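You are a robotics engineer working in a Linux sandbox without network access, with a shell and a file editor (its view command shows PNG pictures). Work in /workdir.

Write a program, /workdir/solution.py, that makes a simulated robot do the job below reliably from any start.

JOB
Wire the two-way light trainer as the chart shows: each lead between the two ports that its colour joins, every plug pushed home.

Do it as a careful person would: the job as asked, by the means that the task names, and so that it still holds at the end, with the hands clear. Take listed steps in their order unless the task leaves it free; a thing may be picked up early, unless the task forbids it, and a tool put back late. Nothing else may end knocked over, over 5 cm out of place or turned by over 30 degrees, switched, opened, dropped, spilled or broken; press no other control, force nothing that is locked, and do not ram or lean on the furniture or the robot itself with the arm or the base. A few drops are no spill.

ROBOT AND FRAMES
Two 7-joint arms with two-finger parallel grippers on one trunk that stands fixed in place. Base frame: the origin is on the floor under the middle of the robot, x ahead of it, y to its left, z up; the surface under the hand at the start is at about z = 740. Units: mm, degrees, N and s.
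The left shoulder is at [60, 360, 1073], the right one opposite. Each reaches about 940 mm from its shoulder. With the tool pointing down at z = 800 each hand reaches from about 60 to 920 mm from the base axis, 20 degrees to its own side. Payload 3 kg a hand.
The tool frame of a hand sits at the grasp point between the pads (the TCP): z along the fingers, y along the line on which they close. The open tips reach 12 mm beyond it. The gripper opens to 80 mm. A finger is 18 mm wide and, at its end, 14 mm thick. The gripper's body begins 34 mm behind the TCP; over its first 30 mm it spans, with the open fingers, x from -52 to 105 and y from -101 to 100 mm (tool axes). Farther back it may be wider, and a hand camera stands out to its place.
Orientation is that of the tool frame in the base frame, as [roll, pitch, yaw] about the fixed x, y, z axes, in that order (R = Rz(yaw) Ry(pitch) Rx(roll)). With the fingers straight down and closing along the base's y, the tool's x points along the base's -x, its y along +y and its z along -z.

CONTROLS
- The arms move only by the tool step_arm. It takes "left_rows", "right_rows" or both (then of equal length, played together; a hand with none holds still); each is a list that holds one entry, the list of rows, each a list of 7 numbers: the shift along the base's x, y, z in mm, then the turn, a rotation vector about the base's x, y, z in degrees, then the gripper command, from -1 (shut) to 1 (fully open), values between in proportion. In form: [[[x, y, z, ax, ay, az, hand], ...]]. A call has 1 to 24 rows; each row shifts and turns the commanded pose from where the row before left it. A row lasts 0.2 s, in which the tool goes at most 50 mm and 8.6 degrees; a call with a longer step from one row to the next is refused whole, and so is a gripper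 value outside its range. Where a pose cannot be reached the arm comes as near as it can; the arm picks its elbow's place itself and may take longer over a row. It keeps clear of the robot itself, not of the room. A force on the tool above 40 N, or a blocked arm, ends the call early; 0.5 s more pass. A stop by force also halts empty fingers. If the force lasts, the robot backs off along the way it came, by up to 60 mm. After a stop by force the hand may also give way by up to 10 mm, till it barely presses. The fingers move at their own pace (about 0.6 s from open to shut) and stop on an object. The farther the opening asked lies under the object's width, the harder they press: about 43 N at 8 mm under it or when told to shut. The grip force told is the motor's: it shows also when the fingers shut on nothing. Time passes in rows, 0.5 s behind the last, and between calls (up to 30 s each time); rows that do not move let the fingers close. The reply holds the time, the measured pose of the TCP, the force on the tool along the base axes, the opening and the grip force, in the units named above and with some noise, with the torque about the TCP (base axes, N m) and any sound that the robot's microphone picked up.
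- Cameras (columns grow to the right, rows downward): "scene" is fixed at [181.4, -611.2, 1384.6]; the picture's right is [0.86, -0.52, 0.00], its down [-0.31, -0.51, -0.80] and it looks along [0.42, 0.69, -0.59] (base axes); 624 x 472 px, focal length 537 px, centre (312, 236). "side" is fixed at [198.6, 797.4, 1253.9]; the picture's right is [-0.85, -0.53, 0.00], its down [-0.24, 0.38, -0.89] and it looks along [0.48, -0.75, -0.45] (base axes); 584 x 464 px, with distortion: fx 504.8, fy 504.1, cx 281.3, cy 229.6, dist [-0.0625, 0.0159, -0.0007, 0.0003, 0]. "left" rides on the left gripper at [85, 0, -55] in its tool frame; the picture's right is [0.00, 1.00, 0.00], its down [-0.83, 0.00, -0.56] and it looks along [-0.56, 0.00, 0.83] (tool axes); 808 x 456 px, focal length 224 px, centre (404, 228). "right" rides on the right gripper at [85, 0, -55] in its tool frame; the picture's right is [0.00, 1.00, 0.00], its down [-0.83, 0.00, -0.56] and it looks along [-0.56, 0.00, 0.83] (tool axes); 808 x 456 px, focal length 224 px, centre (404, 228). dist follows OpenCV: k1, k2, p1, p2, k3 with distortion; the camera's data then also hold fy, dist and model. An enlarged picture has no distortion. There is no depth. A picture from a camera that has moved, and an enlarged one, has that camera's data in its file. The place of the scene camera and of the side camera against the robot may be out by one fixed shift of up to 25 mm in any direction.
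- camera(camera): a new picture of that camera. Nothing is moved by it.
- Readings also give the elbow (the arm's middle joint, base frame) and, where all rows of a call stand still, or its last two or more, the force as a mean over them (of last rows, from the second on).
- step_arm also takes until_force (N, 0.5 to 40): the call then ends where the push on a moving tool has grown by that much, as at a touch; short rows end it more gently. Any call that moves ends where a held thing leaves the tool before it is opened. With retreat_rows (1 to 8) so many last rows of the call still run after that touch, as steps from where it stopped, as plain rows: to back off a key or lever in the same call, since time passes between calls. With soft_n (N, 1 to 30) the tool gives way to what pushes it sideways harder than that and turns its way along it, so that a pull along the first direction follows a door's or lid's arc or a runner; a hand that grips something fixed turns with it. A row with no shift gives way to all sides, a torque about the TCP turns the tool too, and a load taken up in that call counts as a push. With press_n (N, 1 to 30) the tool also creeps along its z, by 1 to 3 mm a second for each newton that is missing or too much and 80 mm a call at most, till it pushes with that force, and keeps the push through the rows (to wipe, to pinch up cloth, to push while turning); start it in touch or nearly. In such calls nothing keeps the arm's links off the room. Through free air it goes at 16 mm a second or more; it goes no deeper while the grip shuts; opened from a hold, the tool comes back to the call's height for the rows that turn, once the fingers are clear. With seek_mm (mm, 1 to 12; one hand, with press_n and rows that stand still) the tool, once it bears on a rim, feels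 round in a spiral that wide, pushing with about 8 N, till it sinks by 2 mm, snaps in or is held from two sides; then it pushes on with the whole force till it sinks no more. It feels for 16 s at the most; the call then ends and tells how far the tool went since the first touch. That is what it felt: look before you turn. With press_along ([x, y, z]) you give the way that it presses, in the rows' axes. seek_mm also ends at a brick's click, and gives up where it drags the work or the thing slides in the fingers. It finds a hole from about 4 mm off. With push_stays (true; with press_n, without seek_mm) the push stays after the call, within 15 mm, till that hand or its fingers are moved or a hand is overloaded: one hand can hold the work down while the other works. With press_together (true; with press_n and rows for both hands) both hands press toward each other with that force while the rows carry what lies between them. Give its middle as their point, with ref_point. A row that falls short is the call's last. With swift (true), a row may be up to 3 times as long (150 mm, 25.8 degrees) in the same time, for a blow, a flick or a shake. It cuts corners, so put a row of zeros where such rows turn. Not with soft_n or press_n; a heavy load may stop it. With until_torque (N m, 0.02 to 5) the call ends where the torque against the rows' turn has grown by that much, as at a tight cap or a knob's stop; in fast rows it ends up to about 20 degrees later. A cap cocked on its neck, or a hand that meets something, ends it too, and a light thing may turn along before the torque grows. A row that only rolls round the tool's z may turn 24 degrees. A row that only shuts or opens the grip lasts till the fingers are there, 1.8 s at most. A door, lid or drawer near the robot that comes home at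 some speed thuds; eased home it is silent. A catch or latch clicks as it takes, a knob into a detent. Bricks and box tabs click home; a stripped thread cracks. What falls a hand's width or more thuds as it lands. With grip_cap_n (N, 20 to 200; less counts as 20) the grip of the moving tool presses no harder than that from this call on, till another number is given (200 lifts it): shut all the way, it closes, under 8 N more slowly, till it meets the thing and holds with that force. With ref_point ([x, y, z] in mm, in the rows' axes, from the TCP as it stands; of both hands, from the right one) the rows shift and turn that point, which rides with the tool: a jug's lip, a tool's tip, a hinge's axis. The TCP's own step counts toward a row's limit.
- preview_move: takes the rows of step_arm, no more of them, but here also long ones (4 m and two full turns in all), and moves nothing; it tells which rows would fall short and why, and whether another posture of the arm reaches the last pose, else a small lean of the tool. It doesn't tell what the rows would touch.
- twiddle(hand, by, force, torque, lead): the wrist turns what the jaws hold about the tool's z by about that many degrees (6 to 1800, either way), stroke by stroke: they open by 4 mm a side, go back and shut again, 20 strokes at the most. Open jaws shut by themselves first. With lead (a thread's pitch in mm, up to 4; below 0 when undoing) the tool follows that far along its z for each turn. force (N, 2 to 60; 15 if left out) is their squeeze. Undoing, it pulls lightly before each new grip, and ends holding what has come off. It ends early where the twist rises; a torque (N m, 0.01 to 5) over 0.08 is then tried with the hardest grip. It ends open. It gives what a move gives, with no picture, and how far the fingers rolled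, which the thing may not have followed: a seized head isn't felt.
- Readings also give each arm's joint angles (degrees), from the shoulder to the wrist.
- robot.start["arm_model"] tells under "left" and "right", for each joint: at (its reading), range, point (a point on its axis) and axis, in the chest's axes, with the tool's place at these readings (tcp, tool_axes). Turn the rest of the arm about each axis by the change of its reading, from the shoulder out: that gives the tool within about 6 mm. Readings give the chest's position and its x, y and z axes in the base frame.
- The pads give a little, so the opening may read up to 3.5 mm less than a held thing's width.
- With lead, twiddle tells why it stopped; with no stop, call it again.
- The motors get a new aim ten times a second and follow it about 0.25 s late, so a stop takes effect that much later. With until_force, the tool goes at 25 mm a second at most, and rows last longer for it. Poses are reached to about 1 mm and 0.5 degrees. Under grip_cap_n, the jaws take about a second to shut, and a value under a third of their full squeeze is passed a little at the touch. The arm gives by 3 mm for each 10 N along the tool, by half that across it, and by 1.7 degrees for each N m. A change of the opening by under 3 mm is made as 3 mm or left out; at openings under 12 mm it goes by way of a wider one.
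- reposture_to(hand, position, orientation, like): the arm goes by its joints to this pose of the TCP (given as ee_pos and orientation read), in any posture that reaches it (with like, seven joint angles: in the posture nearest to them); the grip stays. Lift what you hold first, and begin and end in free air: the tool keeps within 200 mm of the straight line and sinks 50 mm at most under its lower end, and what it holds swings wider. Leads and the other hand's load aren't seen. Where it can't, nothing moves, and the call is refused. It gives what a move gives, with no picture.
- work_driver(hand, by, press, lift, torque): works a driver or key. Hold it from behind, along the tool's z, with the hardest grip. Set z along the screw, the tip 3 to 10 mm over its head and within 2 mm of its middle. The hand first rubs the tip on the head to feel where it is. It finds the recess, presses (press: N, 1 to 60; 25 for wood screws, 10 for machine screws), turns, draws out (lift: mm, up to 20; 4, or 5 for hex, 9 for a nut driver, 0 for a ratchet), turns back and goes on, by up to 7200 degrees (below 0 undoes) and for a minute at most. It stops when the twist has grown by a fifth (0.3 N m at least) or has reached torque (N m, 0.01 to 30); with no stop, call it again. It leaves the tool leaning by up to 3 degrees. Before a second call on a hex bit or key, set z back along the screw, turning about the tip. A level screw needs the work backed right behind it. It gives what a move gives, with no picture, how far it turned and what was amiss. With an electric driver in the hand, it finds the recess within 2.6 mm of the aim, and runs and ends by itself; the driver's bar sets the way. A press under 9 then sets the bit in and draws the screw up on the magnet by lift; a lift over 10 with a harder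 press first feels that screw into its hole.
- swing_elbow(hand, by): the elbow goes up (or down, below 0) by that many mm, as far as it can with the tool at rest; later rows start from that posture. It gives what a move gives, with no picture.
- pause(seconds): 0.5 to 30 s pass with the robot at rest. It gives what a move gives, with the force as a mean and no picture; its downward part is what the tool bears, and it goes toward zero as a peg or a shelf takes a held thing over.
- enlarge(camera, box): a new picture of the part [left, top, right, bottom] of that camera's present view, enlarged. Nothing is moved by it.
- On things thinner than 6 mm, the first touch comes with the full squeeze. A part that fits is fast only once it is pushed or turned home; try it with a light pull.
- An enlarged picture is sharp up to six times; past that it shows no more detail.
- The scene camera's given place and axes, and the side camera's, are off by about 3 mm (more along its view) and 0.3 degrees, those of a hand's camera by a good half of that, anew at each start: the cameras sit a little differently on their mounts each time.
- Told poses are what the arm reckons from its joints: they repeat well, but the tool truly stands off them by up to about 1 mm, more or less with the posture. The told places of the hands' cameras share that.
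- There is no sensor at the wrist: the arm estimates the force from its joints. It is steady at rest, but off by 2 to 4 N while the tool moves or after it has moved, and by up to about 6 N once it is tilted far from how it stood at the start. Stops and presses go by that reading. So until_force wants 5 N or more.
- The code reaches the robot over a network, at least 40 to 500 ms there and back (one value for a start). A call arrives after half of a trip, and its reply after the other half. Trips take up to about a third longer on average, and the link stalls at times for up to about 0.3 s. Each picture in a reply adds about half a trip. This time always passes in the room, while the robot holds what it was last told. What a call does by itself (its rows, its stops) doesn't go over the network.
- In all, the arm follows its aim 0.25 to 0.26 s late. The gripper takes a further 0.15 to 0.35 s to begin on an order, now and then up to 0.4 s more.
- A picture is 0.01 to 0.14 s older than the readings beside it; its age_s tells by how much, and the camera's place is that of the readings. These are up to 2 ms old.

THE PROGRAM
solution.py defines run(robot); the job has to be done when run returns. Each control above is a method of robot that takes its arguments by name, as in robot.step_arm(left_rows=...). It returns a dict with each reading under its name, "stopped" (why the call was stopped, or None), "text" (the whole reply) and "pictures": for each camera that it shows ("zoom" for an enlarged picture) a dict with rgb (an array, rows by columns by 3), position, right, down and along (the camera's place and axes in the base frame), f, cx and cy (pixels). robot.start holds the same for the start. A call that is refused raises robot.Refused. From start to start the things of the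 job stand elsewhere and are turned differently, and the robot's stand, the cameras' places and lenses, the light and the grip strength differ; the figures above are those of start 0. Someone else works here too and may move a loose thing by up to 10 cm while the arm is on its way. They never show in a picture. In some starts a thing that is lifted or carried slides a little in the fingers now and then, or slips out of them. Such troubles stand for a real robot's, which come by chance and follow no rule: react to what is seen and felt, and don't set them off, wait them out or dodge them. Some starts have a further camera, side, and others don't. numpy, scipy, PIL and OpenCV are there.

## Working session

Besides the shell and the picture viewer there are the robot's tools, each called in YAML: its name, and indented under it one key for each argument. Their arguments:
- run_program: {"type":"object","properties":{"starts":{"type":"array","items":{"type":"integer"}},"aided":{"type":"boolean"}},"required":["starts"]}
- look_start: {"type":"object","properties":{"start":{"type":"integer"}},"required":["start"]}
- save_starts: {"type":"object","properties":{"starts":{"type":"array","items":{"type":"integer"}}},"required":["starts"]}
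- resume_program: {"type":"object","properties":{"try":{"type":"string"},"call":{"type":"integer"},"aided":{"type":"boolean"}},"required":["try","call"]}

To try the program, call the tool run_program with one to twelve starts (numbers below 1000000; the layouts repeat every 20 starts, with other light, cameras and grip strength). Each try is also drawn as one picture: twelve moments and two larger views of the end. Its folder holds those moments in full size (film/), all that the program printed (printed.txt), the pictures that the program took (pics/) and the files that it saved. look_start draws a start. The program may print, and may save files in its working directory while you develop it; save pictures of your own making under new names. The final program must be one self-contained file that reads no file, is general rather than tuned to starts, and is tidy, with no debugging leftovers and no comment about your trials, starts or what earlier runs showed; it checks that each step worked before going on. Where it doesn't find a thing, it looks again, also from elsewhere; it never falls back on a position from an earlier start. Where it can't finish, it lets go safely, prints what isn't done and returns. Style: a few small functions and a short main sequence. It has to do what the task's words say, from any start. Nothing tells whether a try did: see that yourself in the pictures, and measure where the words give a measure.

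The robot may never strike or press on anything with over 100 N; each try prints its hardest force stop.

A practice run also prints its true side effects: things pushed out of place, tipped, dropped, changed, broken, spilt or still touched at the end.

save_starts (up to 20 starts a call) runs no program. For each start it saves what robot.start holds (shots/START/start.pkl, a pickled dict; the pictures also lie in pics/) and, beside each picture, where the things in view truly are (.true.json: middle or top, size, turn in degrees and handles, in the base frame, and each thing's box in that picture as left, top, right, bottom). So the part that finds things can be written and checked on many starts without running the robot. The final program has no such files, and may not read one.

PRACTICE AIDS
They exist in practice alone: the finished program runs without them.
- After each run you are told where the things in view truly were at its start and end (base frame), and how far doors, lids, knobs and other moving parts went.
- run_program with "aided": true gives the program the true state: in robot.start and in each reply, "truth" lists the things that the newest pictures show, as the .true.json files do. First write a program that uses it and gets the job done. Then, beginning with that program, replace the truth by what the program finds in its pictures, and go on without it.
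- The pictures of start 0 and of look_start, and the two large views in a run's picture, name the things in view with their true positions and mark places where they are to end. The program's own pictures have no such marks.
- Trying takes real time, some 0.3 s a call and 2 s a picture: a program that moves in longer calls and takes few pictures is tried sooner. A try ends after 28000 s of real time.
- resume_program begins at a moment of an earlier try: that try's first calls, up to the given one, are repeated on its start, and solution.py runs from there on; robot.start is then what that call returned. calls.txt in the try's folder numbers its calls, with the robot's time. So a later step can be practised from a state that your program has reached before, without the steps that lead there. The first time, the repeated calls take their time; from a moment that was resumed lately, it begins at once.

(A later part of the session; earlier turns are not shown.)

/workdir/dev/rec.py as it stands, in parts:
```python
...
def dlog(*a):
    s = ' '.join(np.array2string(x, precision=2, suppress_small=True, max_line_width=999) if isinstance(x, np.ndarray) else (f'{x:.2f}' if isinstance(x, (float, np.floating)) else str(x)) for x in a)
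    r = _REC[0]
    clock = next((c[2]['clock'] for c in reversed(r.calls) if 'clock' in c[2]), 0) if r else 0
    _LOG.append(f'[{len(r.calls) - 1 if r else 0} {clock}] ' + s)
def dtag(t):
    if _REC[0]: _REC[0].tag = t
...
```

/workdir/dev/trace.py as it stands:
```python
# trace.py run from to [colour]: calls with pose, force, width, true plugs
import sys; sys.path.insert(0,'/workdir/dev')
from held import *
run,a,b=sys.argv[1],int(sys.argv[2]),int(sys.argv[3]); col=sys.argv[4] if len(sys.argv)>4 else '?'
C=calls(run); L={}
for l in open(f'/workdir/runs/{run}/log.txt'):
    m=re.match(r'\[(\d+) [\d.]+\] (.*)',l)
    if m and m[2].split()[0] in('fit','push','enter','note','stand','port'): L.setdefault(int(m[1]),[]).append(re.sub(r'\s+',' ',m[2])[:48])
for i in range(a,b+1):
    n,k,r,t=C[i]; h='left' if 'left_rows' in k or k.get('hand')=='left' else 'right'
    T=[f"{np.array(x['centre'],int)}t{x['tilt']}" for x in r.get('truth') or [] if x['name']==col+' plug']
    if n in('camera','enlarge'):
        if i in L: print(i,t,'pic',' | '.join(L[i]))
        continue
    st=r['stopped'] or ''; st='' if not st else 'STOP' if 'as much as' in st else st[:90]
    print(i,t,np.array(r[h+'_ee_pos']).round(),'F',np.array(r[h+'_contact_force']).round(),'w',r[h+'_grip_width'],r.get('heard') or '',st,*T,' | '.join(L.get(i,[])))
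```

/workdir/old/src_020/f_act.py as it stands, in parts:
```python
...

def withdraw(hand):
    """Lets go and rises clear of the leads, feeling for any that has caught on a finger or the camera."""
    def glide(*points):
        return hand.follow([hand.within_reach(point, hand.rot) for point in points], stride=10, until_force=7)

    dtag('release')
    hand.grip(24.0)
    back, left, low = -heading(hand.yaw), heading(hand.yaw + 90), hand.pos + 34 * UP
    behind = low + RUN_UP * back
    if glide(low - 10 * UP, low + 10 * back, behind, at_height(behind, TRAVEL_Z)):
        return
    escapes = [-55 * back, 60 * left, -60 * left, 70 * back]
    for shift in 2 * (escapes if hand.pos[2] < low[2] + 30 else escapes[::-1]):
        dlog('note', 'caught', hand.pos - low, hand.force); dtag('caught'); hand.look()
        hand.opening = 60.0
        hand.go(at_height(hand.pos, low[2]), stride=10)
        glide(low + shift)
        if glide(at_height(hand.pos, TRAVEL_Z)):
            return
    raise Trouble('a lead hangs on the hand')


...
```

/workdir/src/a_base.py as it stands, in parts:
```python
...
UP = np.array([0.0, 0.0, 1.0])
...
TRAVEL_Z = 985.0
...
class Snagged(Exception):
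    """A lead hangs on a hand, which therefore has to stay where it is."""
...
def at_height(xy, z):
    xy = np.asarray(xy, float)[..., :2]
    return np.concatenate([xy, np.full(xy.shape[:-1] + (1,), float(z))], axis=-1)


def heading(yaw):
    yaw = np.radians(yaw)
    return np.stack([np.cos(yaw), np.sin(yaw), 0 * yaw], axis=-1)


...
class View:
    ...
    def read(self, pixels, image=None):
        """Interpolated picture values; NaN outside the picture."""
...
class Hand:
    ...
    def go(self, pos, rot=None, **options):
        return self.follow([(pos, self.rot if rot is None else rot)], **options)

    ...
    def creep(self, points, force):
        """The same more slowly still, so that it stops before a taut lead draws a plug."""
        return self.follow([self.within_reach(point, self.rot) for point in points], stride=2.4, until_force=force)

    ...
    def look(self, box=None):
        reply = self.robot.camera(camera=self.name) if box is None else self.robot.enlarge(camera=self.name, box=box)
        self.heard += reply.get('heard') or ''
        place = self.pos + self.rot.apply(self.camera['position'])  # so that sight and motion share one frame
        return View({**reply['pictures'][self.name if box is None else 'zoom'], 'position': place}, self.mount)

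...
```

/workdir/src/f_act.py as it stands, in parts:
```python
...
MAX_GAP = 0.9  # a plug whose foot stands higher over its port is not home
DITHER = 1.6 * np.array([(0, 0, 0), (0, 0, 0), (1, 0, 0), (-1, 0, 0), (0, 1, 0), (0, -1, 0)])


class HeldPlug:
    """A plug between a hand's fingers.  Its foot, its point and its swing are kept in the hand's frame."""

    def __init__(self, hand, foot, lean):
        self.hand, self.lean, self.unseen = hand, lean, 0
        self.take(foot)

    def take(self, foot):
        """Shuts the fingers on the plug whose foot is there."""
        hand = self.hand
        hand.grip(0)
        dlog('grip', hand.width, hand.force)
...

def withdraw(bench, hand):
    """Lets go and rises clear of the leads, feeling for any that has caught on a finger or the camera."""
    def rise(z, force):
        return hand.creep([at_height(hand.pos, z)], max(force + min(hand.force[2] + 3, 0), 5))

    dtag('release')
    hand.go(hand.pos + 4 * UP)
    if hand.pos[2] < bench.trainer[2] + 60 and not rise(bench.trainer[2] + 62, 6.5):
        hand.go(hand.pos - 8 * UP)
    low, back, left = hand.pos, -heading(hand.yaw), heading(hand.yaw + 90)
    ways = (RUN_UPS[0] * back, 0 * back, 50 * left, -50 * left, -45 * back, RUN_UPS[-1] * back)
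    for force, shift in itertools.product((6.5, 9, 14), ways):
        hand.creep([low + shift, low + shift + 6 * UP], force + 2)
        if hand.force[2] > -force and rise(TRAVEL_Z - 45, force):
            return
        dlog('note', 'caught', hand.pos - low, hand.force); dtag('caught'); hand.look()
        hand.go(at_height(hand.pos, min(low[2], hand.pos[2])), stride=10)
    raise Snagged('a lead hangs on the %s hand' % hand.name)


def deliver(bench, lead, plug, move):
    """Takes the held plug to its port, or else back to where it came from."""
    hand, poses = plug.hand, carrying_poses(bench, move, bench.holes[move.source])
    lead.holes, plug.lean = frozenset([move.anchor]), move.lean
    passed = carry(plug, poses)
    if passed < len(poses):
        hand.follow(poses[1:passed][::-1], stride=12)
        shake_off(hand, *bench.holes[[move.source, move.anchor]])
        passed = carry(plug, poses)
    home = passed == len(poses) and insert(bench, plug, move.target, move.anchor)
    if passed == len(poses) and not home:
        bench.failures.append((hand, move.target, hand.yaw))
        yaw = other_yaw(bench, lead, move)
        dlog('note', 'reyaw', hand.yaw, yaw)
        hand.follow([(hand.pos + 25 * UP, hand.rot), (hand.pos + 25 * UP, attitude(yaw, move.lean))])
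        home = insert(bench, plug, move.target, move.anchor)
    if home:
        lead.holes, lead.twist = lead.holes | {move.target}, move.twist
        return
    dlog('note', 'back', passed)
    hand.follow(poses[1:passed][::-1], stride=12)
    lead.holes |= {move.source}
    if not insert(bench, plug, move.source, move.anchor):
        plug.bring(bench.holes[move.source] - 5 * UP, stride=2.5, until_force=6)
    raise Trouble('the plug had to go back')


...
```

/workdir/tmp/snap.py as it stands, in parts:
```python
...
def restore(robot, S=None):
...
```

```bash
cd /workdir && python3 - <<'E'
import re
p='src/f_act.py'
s=open(p).read()
a=s.index('def withdraw(bench, hand):'); b=s.index('def deliver(')
s=s[:a]+'''def withdraw(hand):
    """Lets go and rises clear of the leads.  Where one has caught on the hand, it tries another way out."""
    def rise(z, force):
        return hand.pos[2] > z or hand.creep([at_height(hand.pos, z)], max(force + min(hand.force[2] + 3, 0), 5))

    dtag('release')
    hand.go(hand.pos + 4 * UP)
    low, frame = hand.pos, np.array([-heading(hand.yaw), heading(hand.yaw + 90), UP])
    for force, steps in itertools.product((6.5, 9, 14), WAYS_OUT):
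        way = low + np.array(steps) @ frame
        hand.creep([*way, way[-1] + 6 * UP], force + 2)
        if hand.force[2] > -force and rise(TRAVEL_Z - 45, force):
            return
        dlog('note', 'caught', frame @ (hand.pos - low), hand.force); dtag('caught'); hand.look()
        hand.go(at_height(hand.pos, min(way[-1][2], hand.pos[2])), stride=10)
        hand.creep([*way[-2::-1], low], force + 2)
    raise Snagged('a lead hangs on the %s hand' % hand.name)


'''+s[b:]
s=s.replace('''(0, 1, 0), (0, -1, 0)])
''','''(0, 1, 0), (0, -1, 0)])
WAYS_OUT = (  # from a plug, through points that lie so far back, left and up
    [(0, 0, 29), (40, 0, 29)],
    [(18, 0, -2), (18, -45, -2), (40, -45, 12)],
    [(18, 0, -2), (18, 45, -2), (40, 45, 12)],
    [(0, 0, 29), (-45, 0, 29)],
    [(0, 0, 29), (80, 0, 29)],
    [(0, 0, 29)],
    [(0, 0, 29), (0, 50, 29)],
    [(0, 0, 29), (0, -50, 29)])
''',1)
open(p,'w').write(s)
E
grep -n "withdraw\|GRIP_HEIGHT =\|RUN_UPS" src/*.py; cat src/g_fetch.py; cat dev/rec.py dev/build.sh
```

```text
src/c_plug.py:7:GRIP_HEIGHT = 29.0  # the grasp point above the foot
src/d_plan.py:10:RUN_UPS = np.array([40.0, 60.0, 80.0])  # from how far behind the hand comes to a plug, pushing its arch ahead
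src/d_plan.py:134:            cost = np.max([self.pose_cost(hand, grasp + part * RUN_UPS[0] * (back + 0.75 * UP), yaws, LEANS[:, None])
src/d_plan.py:159:            starts = self.holes[hole] + (GRIP_HEIGHT + 30) * UP - RUN_UPS[:, None, None] * heading(yaws)
src/d_plan.py:166:        costs = self.lanes[hand, hole] + RUN_UPS[:, None, None] / 400
src/d_plan.py:168:        return costs.min(axis=0), RUN_UPS[costs.argmin(axis=0)]
src/f_act.py:304:def withdraw(hand):
src/f_act.py:361:        withdraw(bench, hand)
src/h_job.py:63:    withdraw(bench, hand)


# ---------------------------------------------------------------- getting a fallen plug back
# The lead is lifted by one plug.  The other one then hangs below it and is lowered into a rack.

HANG_Z = 1160.0  # a hand at this height lifts a whole lead clear of the others
RIGHTING = ((0, 5), (5, 10), (5, 18), (20, 22), (5, 28))  # farther back and down, once a hanging plug is upright
SIDES = ((0, -15), (-60, -15), (60, -15), (-120, 0))  # wrist angles and leans for looking at a place from all round


def nearest_hand(bench, place):
    return min(bench.hands, key=lambda hand: np.linalg.norm(place - hand.shoulder))


def seen_standing(lead, hand, view, foot):
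    seen, quality = find_standing_plug(view, foot)
    dlog('note', 'stands', seen - foot, quality, lead.shows(hand, view, seen), lead.shows(hand, view, seen - 16 * UP))
    return quality > 0.45 and np.linalg.norm(seen - foot) < 4 and all(lead.shows(hand, view, seen - k * UP) for k in (0, 16))


def stands_in(bench, lead, hole):
    """Whether one of the lead's plugs is seen standing in that hole."""
    foot = bench.holes[hole]
    hand = nearest_hand(bench, foot)
    call_up(bench, hand)
    dtag('stands')
    views = (hand.look_from(foot + MIDDLE * UP, hand.yaw_for(foot, wrist), lean - 8, 250, 110) for wrist, lean in SIDES)
    return any(seen_standing(lead, hand, view, foot) for view in views)


class HangingPlug:
    """The plug that hangs from a hand by its lead.  Its middle and its tip are counted from the hand's place."""

    def __init__(self, bench, lead, hand):
        self.hand = hand
        self.tints = lead.colour, [other.colour for other in bench.leads if other is not lead]

    @property
    def tip(self):
        return self.middle - (MIDDLE + PIN) * self.axis

    def oddness(self, middle, axis):
        """How unlikely a pose is: it hangs near the plumb line, and its top leans away from that."""
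        out = (middle - self.hand.pos) * [1, 1, 0]
        far = np.linalg.norm(out, axis=-1, keepdims=True)
        usual = unit(UP + 0.3 * out / np.maximum(far, 15))
        return 0.06 * np.log1p(np.square((axis - usual) / 0.09).sum(axis=-1)) + 0.4 * ramp(far[..., 0], 60, 140)

    def search(self, near, height):
        self.view = self.hand.look(self.hand.box_round(self.hand.pos + near, height))
        return PlugSearch([self.view], self.hand.white, *self.tints, self.oddness)

    def find(self):
        """Lets it come to rest and looks for it; False if it is not seen."""
        hand = self.hand
        hand.rest(3)
        for height in (190, 300):
            search = self.search(25 * heading(hand.yaw) - 205 * UP, height)
            grid = np.mgrid[-100:100:2, -100:100:2, 0:1].transpose(1, 2, 3, 0) + hand.pos - 215 * UP
            sights = [unit(point - self.view.origin) for point in (grid, hand.pos + hand.rot.apply([0, 0, 18]))]
            grid[sights[0] @ sights[1] > 0.984] = np.nan
            score, middle, self.axis = search.find(grid)
            self.middle = middle - hand.pos
            dlog('note', 'hangs', score, self.tip, np.degrees(np.arccos(self.axis[2])), wrap(bearing(self.axis) - hand.yaw))
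            if score > 0.45:
                return True
        return False

    def measure(self):
        """Lets it come to rest and takes its pose from a close look."""
        self.hand.rest(3)
        search = self.search(self.middle - 10 * self.axis, 100)
        _, middle, axis = search.refine(self.hand.pos + self.middle, self.axis, False)
        _, middle, self.axis = search.refine(middle, axis, True)
        self.middle = middle - 2 * unit(middle - self.view.origin) - self.hand.pos  # blur makes it look slimmer

    def stand_in(self, hole, dither):
        """Sets its tip in the hole's mouth, draws it upright by its lead, and lets it sink in."""
        hand = self.hand
        hand.go(hole + 14 * UP + 6 * unit(self.axis * [1, 1, 0]) - self.tip, stride=5)
        self.measure()
        ahead, tilt = unit(self.axis * [1, 1, 0]), np.degrees(np.arccos(self.axis[2]))
        touch = measure_hole(self.view, hole) - self.tip + (0.5 + dither[0]) * ahead + dither[1] * UP
        dlog('note', 'aimed', self.tip, tilt)
        hand.go(touch + 6 * UP, stride=2)
        hand.rest(2)
        dtag('right')
        hand.go(touch - 4 * UP, stride=2)
        back = -(2.7 * tilt + 10) * ahead
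        hand.follow([(touch + back - more * ahead - down * UP, hand.rot) for more, down in RIGHTING], stride=3)


def thread(bench, lead, hand, hole):
    """Lifts the held lead clear, and lowers its other plug into a rack's inner hole; False if that keeps failing."""
    planner, plug, foot = Planner(bench, lead), HangingPlug(bench, lead, hand), bench.holes[hole]
    row = (foot + bench.holes[hole ^ 1]) / 2
    yaws, cost = planner.hanging_stance(hand, hole)
    dtag('dangle')
    hand.glide([at_height(hand.pos, HANG_Z)], 12)
    hand.travel(at_height(row, HANG_Z), yaws[cost.argmin()], HANG_LEAN)
    hang, slant = HANG, 0.0
    if plug.find():
        hang, slant = Rot.from_euler('z', -hand.yaw, degrees=True).apply(plug.tip), bearing(plug.axis) - hand.yaw
    yaws, cost = planner.hanging_stance(hand, hole, hang, slant)
    for dither in ((0, 0), (0, 0), (-1.5, -3), (1.5, 2), (0, 0)):
        dtag('hang')
        yaw = yaws[cost.argmin()]
        hand.go(hand.pos + max(foot[2] + 60 - hang[2] - hand.pos[2], 0) * UP, stride=8)
        hand.travel(row + 60 * UP - Rot.from_euler('z', yaw, degrees=True).apply(hang), yaw, HANG_LEAN)
        if plug.find():
            dtag('aim')
            plug.stand_in(foot, dither)
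            if seen_standing(lead, hand, hand.look(hand.box_round(foot + MIDDLE * UP, 110)), foot):
                return True
        cost = cost + 1.5 * ramp(np.abs(yaws - yaw), 50, 0)
    return False


def ways_back(bench, lead, goal):
    """For each free row of the racks: the cost of wiring the lead from there, and its first move."""
    planner = Planner(bench, lead)
    for hole in range(len(PORTS), len(bench.holes), 2):
        if not {hole, hole + 1} & planner.taken:
            cost, moves = planner.walk(frozenset((hole, hole + 1)), goal, 0.0)
            if moves:
                yield cost + planner.hanging_stance(moves[0].hand, moves[0].anchor)[1].min(), moves[0]


def fetch(bench, lead, goal):
    """Takes a lead by its standing plug, stands its fallen plug in a rack, and puts the held one in a port."""
    if not lead.holes:
        raise Trouble('both plugs are loose')
    (source,), planner = lead.holes, Planner(bench, lead)
    towards = min(set(range(len(bench.holes))) - {source}, key=lambda hole: np.linalg.norm(bench.holes[hole] - lead.lost))
    ways = list(ways_back(bench, lead, goal))
    if not ways:
        raise Trouble('there is no way back to the ports')
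    _, move = min(ways, key=lambda way: way[0] + planner.best_stance(way[1].hand, source, towards)[0])
    hand, anchor = move.hand, bench.holes[move.anchor]
    _, yaw, lean, run_up = planner.best_stance(hand, source, towards)
    dlog('MOVE', lead.name, hand.name, np.array([source, move.target, move.anchor]), np.array([yaw, *move[5:]]).round())
    with working(bench, lead, hand, source, yaw):
        plug = grasp(bench, lead, hand, source, yaw, lean, run_up)
        pull(plug)
        lead.holes = frozenset()
        threaded = thread(bench, lead, hand, move.anchor)
        swing = wrap(bearing(bench.holes[move.source] - anchor) - bearing(hand.pos - anchor))
        down = move._replace(target=move.source, pick_yaw=hand.yaw, place_yaw=move.pick_yaw, swing=swing)
        carry(plug, carrying_poses(bench, down, hand.pos - 70 * UP))
        deliver(bench, lead, plug, move)
        if not threaded:
            raise Trouble('the fallen plug did not go into the rack')


# ---- development recorder
import pickle as _pickle, time as _time
class _Rec:
    def __init__(self, robot):
        self._r = robot; self.Refused = robot.Refused; self.start = robot.start; self.calls = []; self.tag = ''
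        self.calls.append(('start', {}, self._slim(robot.start), ''))
    def _slim(self, r):
        r = dict(r); r['pictures'] = {c: {k: v for k, v in p.items() if k != 'rgb'} for c, p in r.get('pictures', {}).items()}
        return r
    def __getattr__(self, name):
        f = getattr(self._r, name)
        def call(**k):
            r = f(**k); self.calls.append((name, k, self._slim(r), self.tag))
            if name == 'step_arm':
                odd = [l for l in r['text'].splitlines() if l.split(':')[0] not in r and 'snap' not in l]
                if odd or (r['stopped'] and 'until_force' not in k): dlog('!!', self.tag, r['stopped'], odd)
            return r
        return call
_LOG = []
_REC = [None]
def dlog(*a):
    s = ' '.join(np.array2string(x, precision=2, suppress_small=True, max_line_width=999) if isinstance(x, np.ndarray) else (f'{x:.2f}' if isinstance(x, (float, np.floating)) else str(x)) for x in a)
    r = _REC[0]
    clock = next((c[2]['clock'] for c in reversed(r.calls) if 'clock' in c[2]), 0) if r else 0
    _LOG.append(f'[{len(r.calls) - 1 if r else 0} {clock}] ' + s)
def dtag(t):
    if _REC[0]: _REC[0].tag = t
_run = run
def run(robot):
    r = _REC[0] = _Rec(robot); _LOG.clear()
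    try:
        _run(r)
    except Exception:
        import traceback; dlog(traceback.format_exc()); print(traceback.format_exc().splitlines()[-1])
    finally:
        _pickle.dump(r.calls, open('calls.pkl', 'wb')); open('log.txt', 'w').write('\n'.join(_LOG) + '\n')
#!/bin/sh
cd /workdir; cat src/*.py "$@" dev/rec.py > solution.py; python3 -m py_compile solution.py && echo built
```

```bash
cd /workdir && cat src/d_plan.py src/e_survey.py
```

```text
# ---------------------------------------------------------------- planning a lead's walk

LEANS = np.array([4.0, 11.0, 18.0, 24.0, -4.0, -11.0])
LEAN_COSTS = np.array([0.0, 0.3, 1.0, 3.0, 0.3, 0.9])
NOSE = np.array([115.0, 0.0, -62.0])  # the camera's outer end, over which an arch can hook
HULL = np.array([(-52, y, -34) for y in (-50, 50)] + [(x, y, -34) for x in (-35, 35) for y in (-101, 101)]
                + [(108, y, z) for y in (-28, 28) for z in (-34, -75)], float)
RUN_UPS = np.array([40.0, 60.0, 80.0])  # from how far behind the hand comes to a plug, pushing its arch ahead
RUN_UP_RISKS = np.array([5.0, 2.0, 0.8])
MAX_SPAN = 202.0  # the farthest that a lead's plugs may stand apart
NO_WAY = 200.0    # the cost of a lead that cannot be brought to its ports
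HANG = np.array([30.0, 0.0, -250.0])  # the usual place of a plug's tip that hangs from a hand by its lead
HANG_LEAN = -18.0                     # with this lean the camera sees it
BLANK = tint(np.ones(3), np.ones(3))
SUPPLY = {port for port, name in enumerate(PORT_NAMES) if name.startswith('SUPPLY')}

Move = namedtuple('Move', 'hand source target anchor pick_yaw place_yaw lean swing twist run_up')


class Lead:
    """The two ports that a lead is to join, and the holes that its plugs are in."""

    def __init__(self, ports, holes, colour):
        self.ports, self.holes, self.colour = frozenset(ports), frozenset(holes), colour
        self.name = ' - '.join(PORT_NAMES[port] for port in ports)
        self.twist = 0.0
        self.lost = None  # about where its last plug left a hole or the fingers

    def shows(self, hand, view, foot):
        """Whether the hand's view has the lead's colour where a plug would stand."""
        colour = tint(plug_colour(view, foot), hand.white)
        return np.linalg.norm(colour - self.colour) < min(0.85, np.linalg.norm(colour - BLANK))


class Bench:
    """What is known of the work.  Its holes are the trainer's ports, then those of the racks."""

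    def __init__(self, hands, trainer, face, racks, chart, leads):
        self.hands, self.trainer, self.face = hands, trainer, face
        self.racks, self.chart, self.leads = racks, chart, leads
        self.failures = []  # hand, hole and yaw of each stance that did not work

    @property
    def holes(self):
        return np.concatenate([placed(PORTS, self.trainer)] + [placed(RACK_HOLES, rack) for rack in self.racks])

    def track(self, view):
        """Takes the trainer's pose from the view, even if it has been moved; False if it is not seen."""
        score, pose = follow_trainer(view, self.face, self.trainer, 15)
        if score < 0.25:
            far_score, far_pose = follow_trainer(view, self.face, self.trainer, 120)
            if far_score > max(1.3 * score, 0.18):
                score, pose = far_score, far_pose
        if score > 0.14:
            self.trainer = pose
        return score > 0.14


def strain(value, easy, limit):
    """A cost that is 0 up to `easy`, 1 at `limit`, and steep beyond it."""
    part = np.maximum((value - easy) / (limit - easy), 0)
    return part ** 2 + 100 * np.maximum(part - 1, 0)


def ramp(value, none, full):
    return np.clip((value - none) / (full - none), 0, 1)


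def arch(ends):
    """Points along a lead that stands between two holes."""
    part = np.linspace(0.08, 0.92, 9)[:, None]
    rise = 0.88 * np.sqrt(max(112 ** 2 - ((ends[1] - ends[0]) ** 2).sum() / 4, 0))
    return ends[0] + part * (ends[1] - ends[0]) + (47 + 2 * rise * np.sqrt(part * (1 - part))) * UP


def route(start, goal, anchor, swing, count):
    """Places of a plug's foot on its way round the other plug, as high as the lead allows."""
    first, last = (np.linalg.norm((end - anchor)[:2]) for end in (start, goal))
    middle = np.interp(abs(swing), [40, 110], [min(first, last), 62])
    time = np.linspace(0, 1, count)
    turned = np.interp(time, [0.1, 0.9], [0, 1])
    radius = np.interp(time, [0, 0.35, 0.65, 1], [first, middle, middle, last])
    points = anchor + radius[:, None] * heading(bearing(start - anchor) + swing * turned)
    slack = np.sqrt(np.maximum(170 ** 2 - radius ** 2, 0))
    least = np.interp(time, [0, 0.2, 1], [start[2], goal[2], goal[2]]) + PIN + 14
    points[:, 2] = np.maximum(anchor[2] + np.minimum(slack, 95), least)
    return points, turned


class Planner:
    """Weighs the ways to move one lead among the others, which stand where they are or as `layout` has them."""

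    def __init__(self, bench, lead, layout=None):
        self.bench, self.hands, self.holes = bench, bench.hands, bench.holes
        layout = dict(zip(bench.leads, layout or [other.holes for other in bench.leads]))
        others = [sorted(holes) for other, holes in layout.items() if other is not lead]
        self.taken = set().union(*others)
        self.free = set(range(len(PORTS))) - self.taken
        self.plugs = self.holes[sorted(self.taken)]
        self.arches = np.array([arch(self.holes[pair]) for pair in others if len(pair) == 2])
        self.chart_axes = Rot.from_euler('ZYX', bench.chart[3:], degrees=True).as_matrix()
        self.stances, self.lanes = {}, {}

    def gaps_to_arches(self, points):
        """How far each point of each arch lies from the points: sideways, and above them."""
        offset = self.arches - points[..., None, None, :]
        return np.hypot(offset[..., 0], offset[..., 1]), offset[..., 2]

    def neighbours(self, hole, yaws):
        """For a hand at that hole, how far behind it the other plugs stand, and how far aside."""
        offsets = (self.plugs - self.holes[hole]).T
        return -heading(yaws) @ offsets, np.abs(heading(yaws + 90) @ offsets)

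    def pose_cost(self, hand, points, yaws, leans):
        """What the arm's reach, the nearness of the chart and the other hand, and arches at the camera cost."""
        axes = tool_axes(yaws, leans)
        hull = points[..., None, :] + HULL @ axes
        hand_gap = np.linalg.norm(hull[..., :2] - hand.perch[:2] * [1, -1], axis=-1).min(axis=-1)
        hull = (hull - self.bench.chart[:3]) @ self.chart_axes
        chart_gap = np.maximum(-hull[..., 0], np.abs(hull[..., 1]) - CHART_HALF_WIDTH).min(axis=-1)
        gap, above = self.gaps_to_arches(points + NOSE @ axes)
        hooking = (ramp(gap, 65, 25) * ramp(above, -10, 20)).max(axis=-1).sum(axis=-1)
        return (strain(hand.stretch(points, axes[..., 2, :]), 672, MAX_STRETCH) + strain(chart_gap, 25, 5)
                + strain(hand_gap, 190, 150) + 4 * hooking)

    def stance(self, hand, hole):
        """The hand's possible yaws at a hole, and their costs for each lean."""
        if (hand, hole) not in self.stances:
            foot = self.holes[hole]
            yaws = hand.yaw_for(foot, WRIST_ANGLES)
            back, grasp = -heading(yaws), foot + GRIP_HEIGHT * UP
            cost = np.max([self.pose_cost(hand, grasp + part * RUN_UPS[0] * (back + 0.75 * UP), yaws, LEANS[:, None])
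                           for part in (0, 0.5, 1)], axis=0)
            behind, aside = self.neighbours(hole, yaws)
            finger_gap = np.hypot(np.maximum(np.abs(behind) - 10, 0), np.maximum(aside - 26, 0)) - 6
            under = (behind > -58) & (behind < 114) & (aside < np.where(behind > 41, 34, 107))
            head_room = 18 + foot[2] - self.plugs[:, 2] + behind * np.tan(np.radians(LEANS))[:, None, None]
            cost += (1.5 * strain(finger_gap, 12, 2) + strain(np.where(under, head_room, 99), 10, -2)).sum(axis=-1)
            sight_gap = self.gaps_to_arches(grasp + np.array([25, 45, 65])[:, None, None] * back)[0].min(axis=(0, -1))
            cost += 3 * ramp(self.gaps_to_arches(foot)[0].min(axis=-1), 30, 15).sum()
            cost += 1.5 * ramp(sight_gap, 35, 5).sum(axis=-1) + 0.3 * strain(np.abs(WRIST_ANGLES + 45), 125, 151)
            for failed_hand, failed_hole, yaw in self.bench.failures:
                cost += 4 * ramp(np.abs(yaws - yaw), 50, 0) * ((failed_hand, failed_hole) == (hand, hole))
            self.stances[hand, hole] = yaws, cost
        return self.stances[hand, hole]

    def stance_towards(self, hand, hole, anchor):
        """The same where the lead runs to `anchor`, and the lead's direction as each yaw counts it."""
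        yaws, cost = self.stance(hand, hole)
        askew = wrap(bearing(self.holes[anchor] - self.holes[hole]) - yaws)
        return yaws, cost + 2.5 * strain(np.abs(askew), 15, 98), yaws + askew

    def run_ups(self, hand, hole, anchor):
        """For each lean and yaw, the cost and length of the best run-up.  A tall arch wants a long one."""
        yaws, line = self.stance(hand, hole)[0], (self.holes[anchor] - self.holes[hole])[:2]
        if (hand, hole) not in self.lanes:
            starts = self.holes[hole] + (GRIP_HEIGHT + 30) * UP - RUN_UPS[:, None, None] * heading(yaws)
            crossing = ramp(self.gaps_to_arches(starts)[0].min(axis=-1), 35, 5).sum(axis=-1)
            costs = self.pose_cost(hand, starts[:, None], yaws, LEANS[:, None]) + crossing[:, None]
            behind, aside = self.neighbours(hole, yaws)
            in_lane = ramp(np.abs(aside - 20), 15, 11) * ramp(np.abs(behind - 28), 30, 20)
            self.lanes[hand, hole] = np.maximum.accumulate(costs) - costs[0] + 10 * in_lane.sum(axis=-1)
        unruly = 1 if anchor < len(PORTS) else ramp(np.abs(wrap(bearing(line) - yaws)), 20, 50)
        costs = self.lanes[hand, hole] + RUN_UPS[:, None, None] / 400
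        costs = costs + RUN_UP_RISKS[:, None, None] * unruly * ramp(np.linalg.norm(line), 185, 135)
        return costs.min(axis=0), RUN_UPS[costs.argmin(axis=0)]

    def best_stance(self, hand, hole, anchor):
        """The cost, yaw, lean and run-up of the hand's best way to a plug."""
        yaws, cost, _ = self.stance_towards(hand, hole, anchor)
        lane_cost, run_ups = self.run_ups(hand, hole, anchor)
        cost = cost + lane_cost + LEAN_COSTS[:, None]
        lean, yaw = np.unravel_index(cost.argmin(), cost.shape)
        return cost[lean, yaw], yaws[yaw], LEANS[lean], run_ups[lean, yaw]

    def hanging_stance(self, hand, hole, hang=HANG, slant=0.0):
        """The hand's possible yaws for lowering a plug that hangs from it into a rack's inner hole, and their costs.

        At yaw 0 the plug's tip is `hang` from the hand, and its top leans towards `slant`.
        """
        yaws = hand.yaw_for(self.holes[hole], WRIST_ANGLES[2:-2])
        start = self.holes[hole] - Rot.from_euler('z', yaws[:, None], degrees=True).apply(hang)
        poses = np.array([start + 20 * UP, start - 70 * heading(yaws + slant) - 28 * UP])
        askew = wrap(yaws + slant - bearing(self.holes[hole] - self.holes[hole ^ 1]))
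        return yaws, self.pose_cost(hand, poses, yaws, HANG_LEAN).sum(axis=0) + np.abs(askew) / 40

    def route_cost(self, points):
        """What it costs to carry a plug along these points past the other leads."""
        tips = points - PIN * UP
        gap, above = self.gaps_to_arches(tips)
        crossing = ramp(gap.min(axis=-1), 35, 5) * (0.7 + 3 * ramp(above[..., 0], 10, 30))
        offset = self.plugs - tips[:, None]
        grazing = ramp(offset[..., 2], -62, -50) * strain(np.hypot(offset[..., 0], offset[..., 1]), 28, 14)
        return crossing.max(axis=0).sum() + grazing.max()

    def move(self, hand, source, target, anchor, twist):
        """The cheapest way for this hand to take a plug from one hole to another: cost, move."""
        pick_yaws, pick_cost, pick_arch = self.stance_towards(hand, source, anchor)
        place_yaws, place_cost, place_arch = self.stance_towards(hand, target, anchor)
        swings, turns = np.round(place_arch - pick_arch[:, None], 3), place_yaws - pick_yaws[:, None]
        twists = (twist + 2 * swings - turns) * (anchor < len(PORTS))  # a plug spins freely in a rack
        lane_cost, run_ups = self.run_ups(hand, source, anchor)
        ends = ((pick_cost + lane_cost)[:, :, None] + place_cost[:, None, :] + LEAN_COSTS[:, None, None]
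                + 4 * strain(np.abs(twists), 60, 330) + np.abs(swings) / 400)
        best = (np.inf, None)
        for swing in np.unique(swings[ends.min(axis=0) < 40]):
            costs = np.where(swings == swing, ends, np.inf)
            lean, pick, place = np.unravel_index(np.argsort(costs, axis=None)[:10], costs.shape)
            points, turned = route(*self.holes[[source, target, anchor]], swing, 25)
            yaws = pick_yaws[pick, None] + turns[pick, place, None] * turned[2:-2:2]
            way = self.pose_cost(hand, points[2:-2:2] + GRIP_HEIGHT * UP, yaws, LEANS[lean, None]).max(axis=1)
            costs = costs[lean, pick, place] + way + self.route_cost(points)
            k = costs.argmin()
            if costs[k] < best[0]:
                best = costs[k], Move(hand, source, target, anchor, pick_yaws[pick[k]], place_yaws[place[k]],
                                      LEANS[lean[k]], swing, twists[pick[k], place[k]], run_ups[lean[k], pick[k]])
        return best

    def walk(self, start, goal, twist):
        """The cheapest way to bring the lead from two holes to two ports, through free ports if need be: cost, moves."""
        done, ticket = set(), itertools.count()
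        queue = [(0.0, next(ticket), 0.0, start, twist, [])]
        while queue and goal <= self.free:
            _, _, spent, state, twist, moves = heapq.heappop(queue)
            if state == goal:
                return spent, moves
            if state in done:
                continue
            done.add(state)
            for (source, anchor), target in itertools.product(itertools.permutations(state), self.free - state):
                span = np.linalg.norm((self.holes[target] - self.holes[anchor])[:2])
                after = frozenset((anchor, target))
                if not 60 < span < MAX_SPAN or after <= SUPPLY or after in done:
                    continue
                cost, move = min((self.move(hand, source, target, anchor, twist) for hand in self.hands),
                                 key=lambda option: option[0])
                if cost < 40:
                    cost += spent + 4 + 5 * strain(span, 155, MAX_SPAN)
                    heapq.heappush(queue, (cost + 4 * len(goal - after), next(ticket), cost, after,
                                           move.twist, moves + [move]))
        return NO_WAY, []


def bridged(lead, other):
    """The ports of a lead that lie under the other one's arch."""
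    line = arch(at_height(PORTS[sorted(other.ports)], 0))[:, :2]
    return [port for port in lead.ports if np.linalg.norm(line - PORTS[port], axis=1).min() < 15]


def reorderings(order):
    for task, place in itertools.product(order, range(len(order))):
        rest = [other for other in order if other is not task]
        yield rest[:place] + [task] + rest[place:]


def interleavings(order):
    """Where two leads bridge each other's ports: orders in which one waits, half done, till the other is in."""
    yield order
    for (first, second), spare in itertools.product(itertools.permutations(order, 2), range(len(PORTS))):
        ports = bridged(first[0], second[0]) if bridged(second[0], first[0]) else []
        for port in ports:
            if 60 < np.linalg.norm(PORTS[spare] - PORTS[port]) < 175 and not {port, spare} <= SUPPLY:
                rest = [task for task in order if task not in (first, second)]
                place = min(order.index(first), order.index(second))
                yield rest[:place] + [(first[0], frozenset((port, spare))), second, first] + rest[place:]


def best_order(bench):
    """The tasks, each a lead and two ports for it, in the order in which the leads are least in each other's way."""
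    @functools.lru_cache(None)
    def walk(lead, goal, layout, twist):
        return Planner(bench, lead, layout).walk(layout[bench.leads.index(lead)], goal, twist)

    def total(order):
        layout, twists, spent = {lead: lead.holes for lead in bench.leads}, {}, 0
        for lead, goal in order:
            cost, moves = walk(lead, goal, tuple(layout.values()), twists.get(lead, 0.0))
            layout[lead], twists[lead], spent = goal, moves[-1].twist if moves else 0.0, spent + cost
        return spent

    order = sorted(((lead, lead.ports) for lead in bench.leads), key=lambda task: -total([task]))
    while True:
        better = min(reorderings(order), key=total)
        if total(better) > total(order) - 0.3:
            dlog('order', total(order), total(min(interleavings(order), key=total)))
            return min(interleavings(order), key=total)
        order = better


# ---------------------------------------------------------------- the survey

def park(hand):
    if np.linalg.norm(hand.pos - hand.perch) > 20:
        hand.travel(hand.perch, 0.0)


def call_up(bench, hand):
    """Gets the other hand out of this one's way."""
    for other in bench.hands:
        if other is not hand:
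            park(other)


def glimpse_trainer(robot, hands):
    """The trainer's rough pose, from where the hands are or from higher up."""
    def views():
        for hand in hands:
            yield View(robot.start['pictures'][hand.name])
        for x, hand in itertools.product((480.0, 620.0), hands):
            hand.travel(np.array([x, hand.side * 120.0, 1080.0]), 0.0, 10.0)
            yield hand.look()
            park(hand)

    for view in views():
        pose = search_trainer(view, TABLE_Z + PANEL_HEIGHT)
        if pose is not None:
            return pose
    raise Trouble('the trainer was not found')


def measure_trainer(hand, pose):
    """Looks at the trainer from several sides, which gives how the camera sits, its pose and the print on its face."""
    target = pose[:3] + [-20, 45 * hand.side, 0]
    sightings = []
    for turn, lean in ((0, -18), (50, 15), (110, -5), (165, 18)):
        dtag('cal')
        view = hand.look_from(target, -hand.side * turn, lean, 250, 330)
        rough = search_trainer(view, pose[2])
        if rough is not None:
            sightings.append((view, *sight_ports(view, rough)))
            hand.white = panel_white(view, rough)
    sightings = [sighting for sighting in sightings if len(sighting[1]) >= 6]
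    if len(sightings) < 3:
        raise Trouble('the trainer was not seen clearly')
    hand.mount, pose, error = calibrate(sightings, pose)
    dlog('cal', hand.name, hand.mount, pose, error, [len(s[1]) for s in sightings])
    if error > 0.8:
        raise Trouble('the views of the trainer do not agree')
    return pose, [face_print(View(view.picture, hand.mount), pose) for view, _, _ in sightings]


def survey_rack(hand, trainer):
    """The pose of the rack on this hand's side, and the tint of each of its leads."""
    near = trainer[:3] + [40, 300 * hand.side, RACK_HEIGHT - PANEL_HEIGHT]
    for distance in (320, 420, 320, 360):
        dtag('rack')
        view = hand.look_from(near, -hand.side * 90, 20, distance, 300)
        rack = find_rack(view, near)
        if rack is not None and (np.abs(rack[:2] - near[:2]) < (90, 45)).all():
            colours = [plug_colour(view, foot) for foot in placed(RACK_HOLES, rack)]
            if np.isfinite(colours).all():
                return rack, tint(np.reshape(colours, (-1, 2, 3)).mean(axis=1), hand.white)
        near = near if rack is None else rack[:3]
    raise Trouble('the %s rack was not found' % hand.name)


def read_chart(hand, trainer):
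    """The chart's pose, the pairs of ports that it joins, and each pair's tint."""
    pose = None
    for aside, yaw, lean in ((0, 0, -27), (-110, 0, -20), (110, -20, -24), (0, 20, -24), (0, 0, -33)):
        dtag('chart')
        guess = trainer[:3] + [310, aside, 50] if pose is None else pose[:3]
        pose, tints = find_chart(hand.look_from(guess, yaw, lean, 400, 480 if pose is None else 360), guess)
        pairs = None if tints is None else pair_up(tints)
        if pairs:
            return pose, pairs, np.array([tints[list(pair)].mean(axis=0) for pair in pairs])
    raise Trouble('the chart could not be read')


def survey(robot, hands):
    trainer = glimpse_trainer(robot, hands)
    prints, racks, tints = [], [], []
    park(hands[1])
    for hand in hands:
        pose, seen = measure_trainer(hand, trainer)
        trainer, prints = (pose if hand is hands[0] else (trainer + pose) / 2), prints + seen
        if hand is hands[0]:
            chart, pairs, inks = read_chart(hand, trainer)
        rack, rack_tints = survey_rack(hand, trainer)
        racks.append(rack)
        tints.extend(rack_tints)
        park(hand)
    apart = np.linalg.norm(inks[:, None] - np.array(tints), axis=-1)
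    leads = [Lead(pairs[pair], (len(PORTS) + 2 * row, len(PORTS) + 2 * row + 1), tints[row])
             for pair, row in zip(*linear_sum_assignment(apart ** 2))]
    dlog('leads', np.array([(min(lead.holes) - 16) // 2 for lead in leads]), pairs, apart[linear_sum_assignment(apart ** 2)])
    return Bench(hands, trainer, np.median(prints, axis=0), racks, chart, leads)


def look_again(bench):
    """Finds the trainer and the racks anew."""
    for side, hand in enumerate(bench.hands):
        call_up(bench, hand)
        dtag('again')
        bench.track(hand.look_from(bench.trainer[:3], 0, 5, 330, 420))
        bench.racks[side] = survey_rack(hand, bench.trainer)[0]
```

```bash
cd /workdir && sed -i 's/withdraw(bench, hand)/withdraw(hand)/' src/f_act.py src/h_job.py && cat > dev/e23.py <<'E'


def run(robot):
    bench = restore(robot)
    hand = min(bench.hands, key=lambda h: h.pos[2]); hand.opening = 24.0
    withdraw(hand); hand.look()
    print([l[l.index(']') + 7:] for l in _LOG if 'note' in l])
E
grep -n "caught" runs/041_start*/log.txt | awk -F'[:[ ]' '{print $1,$4}' | awk '{if ($1!=p || $2-q>12) print; p=$1; q=$2}'; python3 dev/snap.py 041_start58 156 && dev/build.sh tmp/snap.py dev/e23.py; python3 dev/trace.py 041_start58 152 160
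```

```text
runs/041_start30/log.txt 481
runs/041_start39/log.txt 434
runs/041_start48/log.txt 157
runs/041_start48/log.txt 489
runs/041_start48/log.txt 522
runs/041_start50/log.txt 295
runs/041_start50/log.txt 458
runs/041_start52/log.txt 404
runs/041_start52/log.txt 438
runs/041_start57/log.txt 420
runs/041_start58/log.txt 161
[ 562.2  -104.69  780.63   -0.04] [{16, 17}, {2, 4}, {20, 21}, {22, 23}, {1, 3}, {26, 27}, {28, 29}, {30, 31}]
built
152 enter [621.   6. 831.] F [ 2.  0. -1.] w 11.4   
153 enter [621.   6. 822.] F [-1. -1.  2.] w 11.4   enter 5.49 [-0.17 0.02] [-0.8 -0.9 1.9]
154 push [620.   6. 809.] F [-3. -2. 22.] w 11.4 snap  
155 seat pic push 18.29 0.00 False [-3.3 -2.5 22.1] True
156 seat [620.   6. 809.] F [ 0. -0.  1.] w 24.3   
157 release [618.   5. 802.] F [1. 0. 1.] w 24.3   
158 release [618.   5. 832.] F [ 2.  1. -3.] w 24.3  STOP 
159 release [619.   5. 824.] F [2. 0. 0.] w 24.3   
160 release [600.  34. 822.] F [ 2. -5. -5.] w 24.3  STOP 
```

```bash
cd /workdir && python3 - <<'E'
p='src/f_act.py'
s=open(p).read()
s=s.replace('''    hand.go(hand.pos + 4 * UP)
    low, frame = hand.pos, np.array([-heading(hand.yaw), heading(hand.yaw + 90), UP])
''','''    low, frame = hand.pos, np.array([-heading(hand.yaw), heading(hand.yaw + 90), UP])
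    hand.go(low + 4 * UP)
''')
a=s.index('WAYS_OUT = ('); b=s.index('\n\n\nclass HeldPlug')
s=s[:a]+'''WAYS_OUT = (  # from a plug, through points that lie so far back, left and up
    [(0, 0, 33), (40, 0, 33)],
    [(18, 0, 0), (18, -45, 0), (40, -45, 15)],
    [(18, 0, 0), (18, 45, 0), (40, 45, 15)],
    [(0, 0, 33), (-45, 0, 33)],
    [(0, 0, 33), (80, 0, 33)],
    [(0, 0, 33)],
    [(0, 0, 33), (0, 50, 33)],
    [(0, 0, 33), (0, -50, 33)])'''+s[b:]
open(p,'w').write(s)
E
dev/build.sh tmp/snap.py dev/e23.py; for r in "39 428 446" "50 289 300" "52 398 410" "57 414 428" "48 483 494"; do set -- $r; echo == $1; python3 dev/trace.py 041_start$1 $2 $3 | cut -c1-130 | grep -v pic; done
```

```text
built
== 39
428 push [ 535. -234.  808.] F [-4. -2. 26.] w 11.2 snap  
430 seat [ 535. -234.  809.] F [ 0. -2.  1.] w 24.1   
431 release [ 535. -235.  803.] F [ 0. -2.  4.] w 24.1   
432 release [ 534. -235.  840.] F [-2. -3.  1.] w 24.3   
433 release [ 511. -214.  839.] F [ 3. -6. -3.] w 24.1  STOP 
434 release [ 511. -215.  842.] F [ 2. -5. -4.] w 24.1  STOP note caught [-22.3 19.7 1.5] [ 1.9 -5. -4.3]
436 caught [ 511. -214.  841.] F [ 3. -5. -4.] w 24.1   
437 caught [ 532. -234.  847.] F [-0.  0.  2.] w 24.3   
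438 caught [ 532. -234.  905.] F [-2. -1. -1.] w 24.3   
439 caught [ 532. -234.  941.] F [-0.  0.  0.] w 24.3   
441 pre [ 673. -346.  985.] F [-1. -0.  0.] w 24.3   
442 pre [ 684. -356.  985.] F [-3. -1. -1.] w 24.3   
443 pre [ 686. -356.  823.] F [-0. -0.  0.] w 24.3   
444 pre [ 647. -343.  822.] F [-1. -1. -1.] w 24.3   
446 grasp [ 609. -331.  791.] F [-2. -2.  1.] w 24.3   
== 50
289 push [630. -90. 808.] F [-4. -4. 23.] w 11.2 snap  
291 seat [630. -90. 808.] F [-2.  0.  2.] w 24.4   
292 release [629. -90. 802.] F [-0. -1.  4.] w 24.4   
293 release [628. -89. 840.] F [-0. -1. -2.] w 24.4   
294 release [600. -64. 845.] F [ 4. -3. -4.] w 24.4   
295 release [600. -63. 857.] F [-0. -1.  1.] w 24.4  STOP note caught [-28.9 26. 17.2] [-0.5 -0.9 1.3]
297 caught [599. -62. 840.] F [-1.  0.  2.] w 24.4   
298 caught [628. -90. 846.] F [-2. -1. -1.] w 24.4   
299 caught [628. -90. 904.] F [ 0. -1. -0.] w 24.4   
300 caught [628. -90. 940.] F [-1.  1. -1.] w 24.4   
== 52
398 push [ 663. -203.  808.] F [-4.  1. 23.] w 11.4 snap  
400 seat [ 662. -203.  808.] F [0. 2. 1.] w 24.3   
401 release [ 661. -204.  802.] F [ 2. -1.  3.] w 24.3   
402 release [ 660. -203.  841.] F [ 1. -0. -2.] w 24.3   
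403 release [ 639. -178.  839.] F [ 2. -4.  0.] w 24.3  STOP 
404 release [ 639. -181.  844.] F [ 2. -3. -3.] w 24.3  STOP note caught [-21. 22.5 2.3] [ 1.7 -2.6 -3.1]
406 caught [ 639. -180.  842.] F [ 2. -2. -2.] w 24.3   
407 caught [ 659. -203.  847.] F [1. 0. 0.] w 24.3   
408 caught [ 660. -202.  905.] F [ 2.  0. -0.] w 24.3   
409 caught [ 660. -202.  941.] F [ 2. -0. -1.] w 24.3   
== 57
414 push [ 491. -276.  808.] F [-5.  1. 25.] w 11.6 snap  
416 seat [ 491. -276.  808.] F [-1.  0.  1.] w 23.5   
417 release [ 490. -277.  803.] F [-1. -0.  4.] w 23.5   
418 release [ 489. -277.  840.] F [-2. -0. -1.] w 23.5   
419 release [ 471. -258.  840.] F [ 1. -3. -1.] w 23.3  STOP 
420 release [ 470. -259.  844.] F [ 1. -5. -2.] w 23.4  STOP note caught [-18.3 18.7 3.2] [ 0.9 -4.8 -1.9]
422 caught [ 470. -258.  842.] F [-1. -5.  0.] w 23.4   
423 caught [ 488. -276.  847.] F [-0. -0.  0.] w 23.5   
424 caught [ 488. -276.  905.] F [ 0.  0. -0.] w 23.5   
425 caught [ 488. -276.  941.] F [-1. -2.  0.] w 23.5   
427 pre [ 622. -402.  985.] F [-2. -0. -0.] w 26.5   
428 pre [ 634. -414.  985.] F [-1. -2.  1.] w 26.5   
== 48
483 push [ 621. -122.  808.] F [-5. -3. 26.] w 10.8 snap  
485 seat [ 621. -122.  809.] F [ 1. -0.  2.] w 23.6   
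486 release [ 621. -124.  802.] F [1. 0. 8.] w 23.6   
487 release [ 620. -123.  839.] F [-0.  2.  1.] w 23.8   
488 release [605. -99. 838.] F [ 1. -3. -0.] w 23.6  STOP 
489 release [605. -99. 850.] F [1. 0. 2.] w 23.8  STOP note caught [-14.8 24.7 10.3] [0.9 0.4 1.6]
491 caught [604. -98. 841.] F [-2. -1.  8.] w 23.2   
492 caught [ 621. -122.  842.] F [ 0. -0. -0.] w 23.8   
493 caught [ 620. -123.  900.] F [ 2. -1. -0.] w 23.8   
494 caught [ 620. -123.  940.] F [ 2.  1. -1.] w 23.8   
```

resume_program:
  try: "041_start58"
  call: 156

```text
start 58: the program ran to its end; ended at 398 s after 13 calls; force stops 0; side effects: none; picture: runs/046_start58/film.png
truly, at the start (base frame, mm): red lead middle [474.0, 204.0, 850.0]; red plug middle [474.0, 269.0, 773.0], turned -90.0 degrees; red plug middle [474.0, 139.0, 773.0], turned -90.0 degrees; green lead middle [559.0, 204.0, 850.0]; green plug middle [559.0, 269.0, 773.0], turned -90.0 degrees; green plug middle [559.0, 139.0, 773.0], turned -90.0 degrees; black lead middle [644.0, 204.0, 850.0]; black plug middle [644.0, 269.0, 773.0], turned -90.0 degrees; black plug middle [644.0, 139.0, 773.0], turned -90.0 degrees; brown lead middle [729.0, 204.0, 850.0]; brown plug middle [729.0, 269.0, 773.0], turned -90.0 degrees; brown plug middle [729.0, 139.0, 773.0], turned -90.0 degrees; blue lead middle [474.0, -396.0, 850.0]; blue plug middle [474.0, -331.0, 773.0], turned -90.0 degrees; blue plug middle [474.0, -461.0, 773.0], turned -90.0 degrees; orange lead middle [559.0, -396.0, 850.0]
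truly, at the end (base frame, mm): red lead middle [473.0, 204.0, 850.0]; red plug middle [474.0, 269.0, 773.0], turned -92.0 degrees; red plug middle [474.0, 139.0, 773.0], turned -88.0 degrees; green lead middle [621.0, -46.0, 866.0]; green plug middle [619.0, -30.0, 791.0], turned 140.0 degrees; green plug middle [617.0, -106.0, 791.0], turned -70.0 degrees; black lead middle [634.0, 182.0, 837.0]; black plug middle [643.0, 268.0, 773.0], turned -90.0 degrees; black plug middle [645.0, 139.0, 773.0], turned -90.0 degrees; brown lead middle [729.0, 204.0, 850.0]; brown plug middle [729.0, 269.0, 773.0], turned -90.0 degrees; brown plug middle [729.0, 139.0, 773.0], turned -90.0 degrees; blue lead middle [638.0, -33.0, 841.0]; blue plug middle [618.0, -70.0, 791.0], turned -105.0 degrees; blue plug middle [621.0, 6.0, 791.0], turned -17.0 degrees; orange lead middle [563.0, -391.0, 849.0]
['caught [-0.63 -2.32 26.1 ] [ 1.3 -2.  -5.8]']
```

```bash
cd /workdir && python3 - <<'E'
p='src/f_act.py'
s=open(p).read()
s=s.replace("hand.creep([*way[-2::-1], low], force + 2)","hand.creep(way[-2::-1], force + 2)")
a=s.index('WAYS_OUT = ('); b=s.index('\n\n\nclass HeldPlug')
s=s[:a]+'''WAYS_OUT = (  # from a plug, through points that lie so far back, left and up
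    [(0, 0, 33), (40, 0, 33)],
    [(0, 0, 33)],
    [(18, 0, 0), (18, -45, 0), (40, -45, 15)],
    [(18, 0, 0), (18, 45, 0), (40, 45, 15)],
    [(0, 0, 33), (-45, 0, 33)],
    [(0, 0, 33), (80, 0, 33)],
    [(0, 0, 33), (0, 50, 33)],
    [(0, 0, 33), (0, -50, 33)])'''+s[b:]
open(p,'w').write(s)
E
dev/build.sh tmp/snap.py dev/e23.py; grep -n "caught" runs/041_start{30,48,50,52}/log.txt | cut -c1-120
```

```text
built
runs/041_start30/log.txt:165:[481 1076.2] note caught [-11.2  28.4  11.3] [ 0.  -4.7 -2.3]
runs/041_start30/log.txt:166:[485 1085.7] note caught [-0.6 -3.2 45.6] [-1.7 -5.1 -2.6]
runs/041_start30/log.txt:167:[489 1093.9] note caught [21.1  6.  25.3] [-1.2 -2.7 -2.8]
runs/041_start30/log.txt:168:[493 1105.0] note caught [-16.1  -7.6  49.1] [-0.1 -5.5 -3.9]
runs/041_start30/log.txt:169:[497 1117.2] note caught [ 13.3 -44.9  53.9] [ 0.1 -3.1 -2.8]
runs/041_start48/log.txt:53:[157 372.7] note caught [16.8 18.  33.5] [-2.  -5.1  0. ]
runs/041_start48/log.txt:164:[489 1112.9] note caught [-14.8  24.7  10.3] [0.9 0.4 1.6]
runs/041_start48/log.txt:174:[522 1185.5] note caught [-13.7  22.5  10.2] [ 1.8 -4.  -2.8]
runs/041_start48/log.txt:175:[526 1194.7] note caught [-0.5 -1.7 42.6] [ 0.5 -1.3 -2.7]
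runs/041_start48/log.txt:176:[530 1201.1] note caught [22.  11.6  9.9] [ 0.  -0.4 -1.6]
runs/041_start48/log.txt:177:[534 1212.0] note caught [-17.5  -9.4  44.1] [ 0.9 -1.7 -1.9]
runs/041_start48/log.txt:178:[538 1223.4] note caught [ 20.7 -39.7  40.3] [-0.9  2.5 -2.3]
runs/041_start50/log.txt:99:[295 820.3] note caught [-28.9  26.   17.2] [-0.5 -0.9  1.3]
runs/041_start50/log.txt:155:[458 1259.1] note caught [-11.1  28.3   6.5] [ 0.1 -5.  -2.1]
runs/041_start50/log.txt:156:[462 1269.8] note caught [ 0.5  0.4 42.1] [ 0.7 -2.1 -1.3]
runs/041_start50/log.txt:157:[466 1279.3] note caught [18.3  5.7 25.3] [-1.   1.2 -3.9]
runs/041_start50/log.txt:158:[470 1292.4] note caught [-16.9  -8.2  50.6] [ 0.9 -2.  -3.4]
runs/041_start52/log.txt:137:[404 988.0] note caught [-21.   22.5   2.3] [ 1.7 -2.6 -3.1]
runs/041_start52/log.txt:147:[438 1067.2] note caught [-6.6 30.  11.9] [ 0.8 -4.3 -3.5]
runs/041_start52/log.txt:148:[442 1077.5] note caught [ 0.4 -0.5 44.4] [-0.1 -2.  -4. ]
runs/041_start52/log.txt:149:[446 1084.3] note caught [23.1  3.8 11.7] [-1.   0.1 -2.3]
runs/041_start52/log.txt:150:[450 1096.2] note caught [-19.   -4.2  49. ] [ 1.  -1.  -4.6]
```

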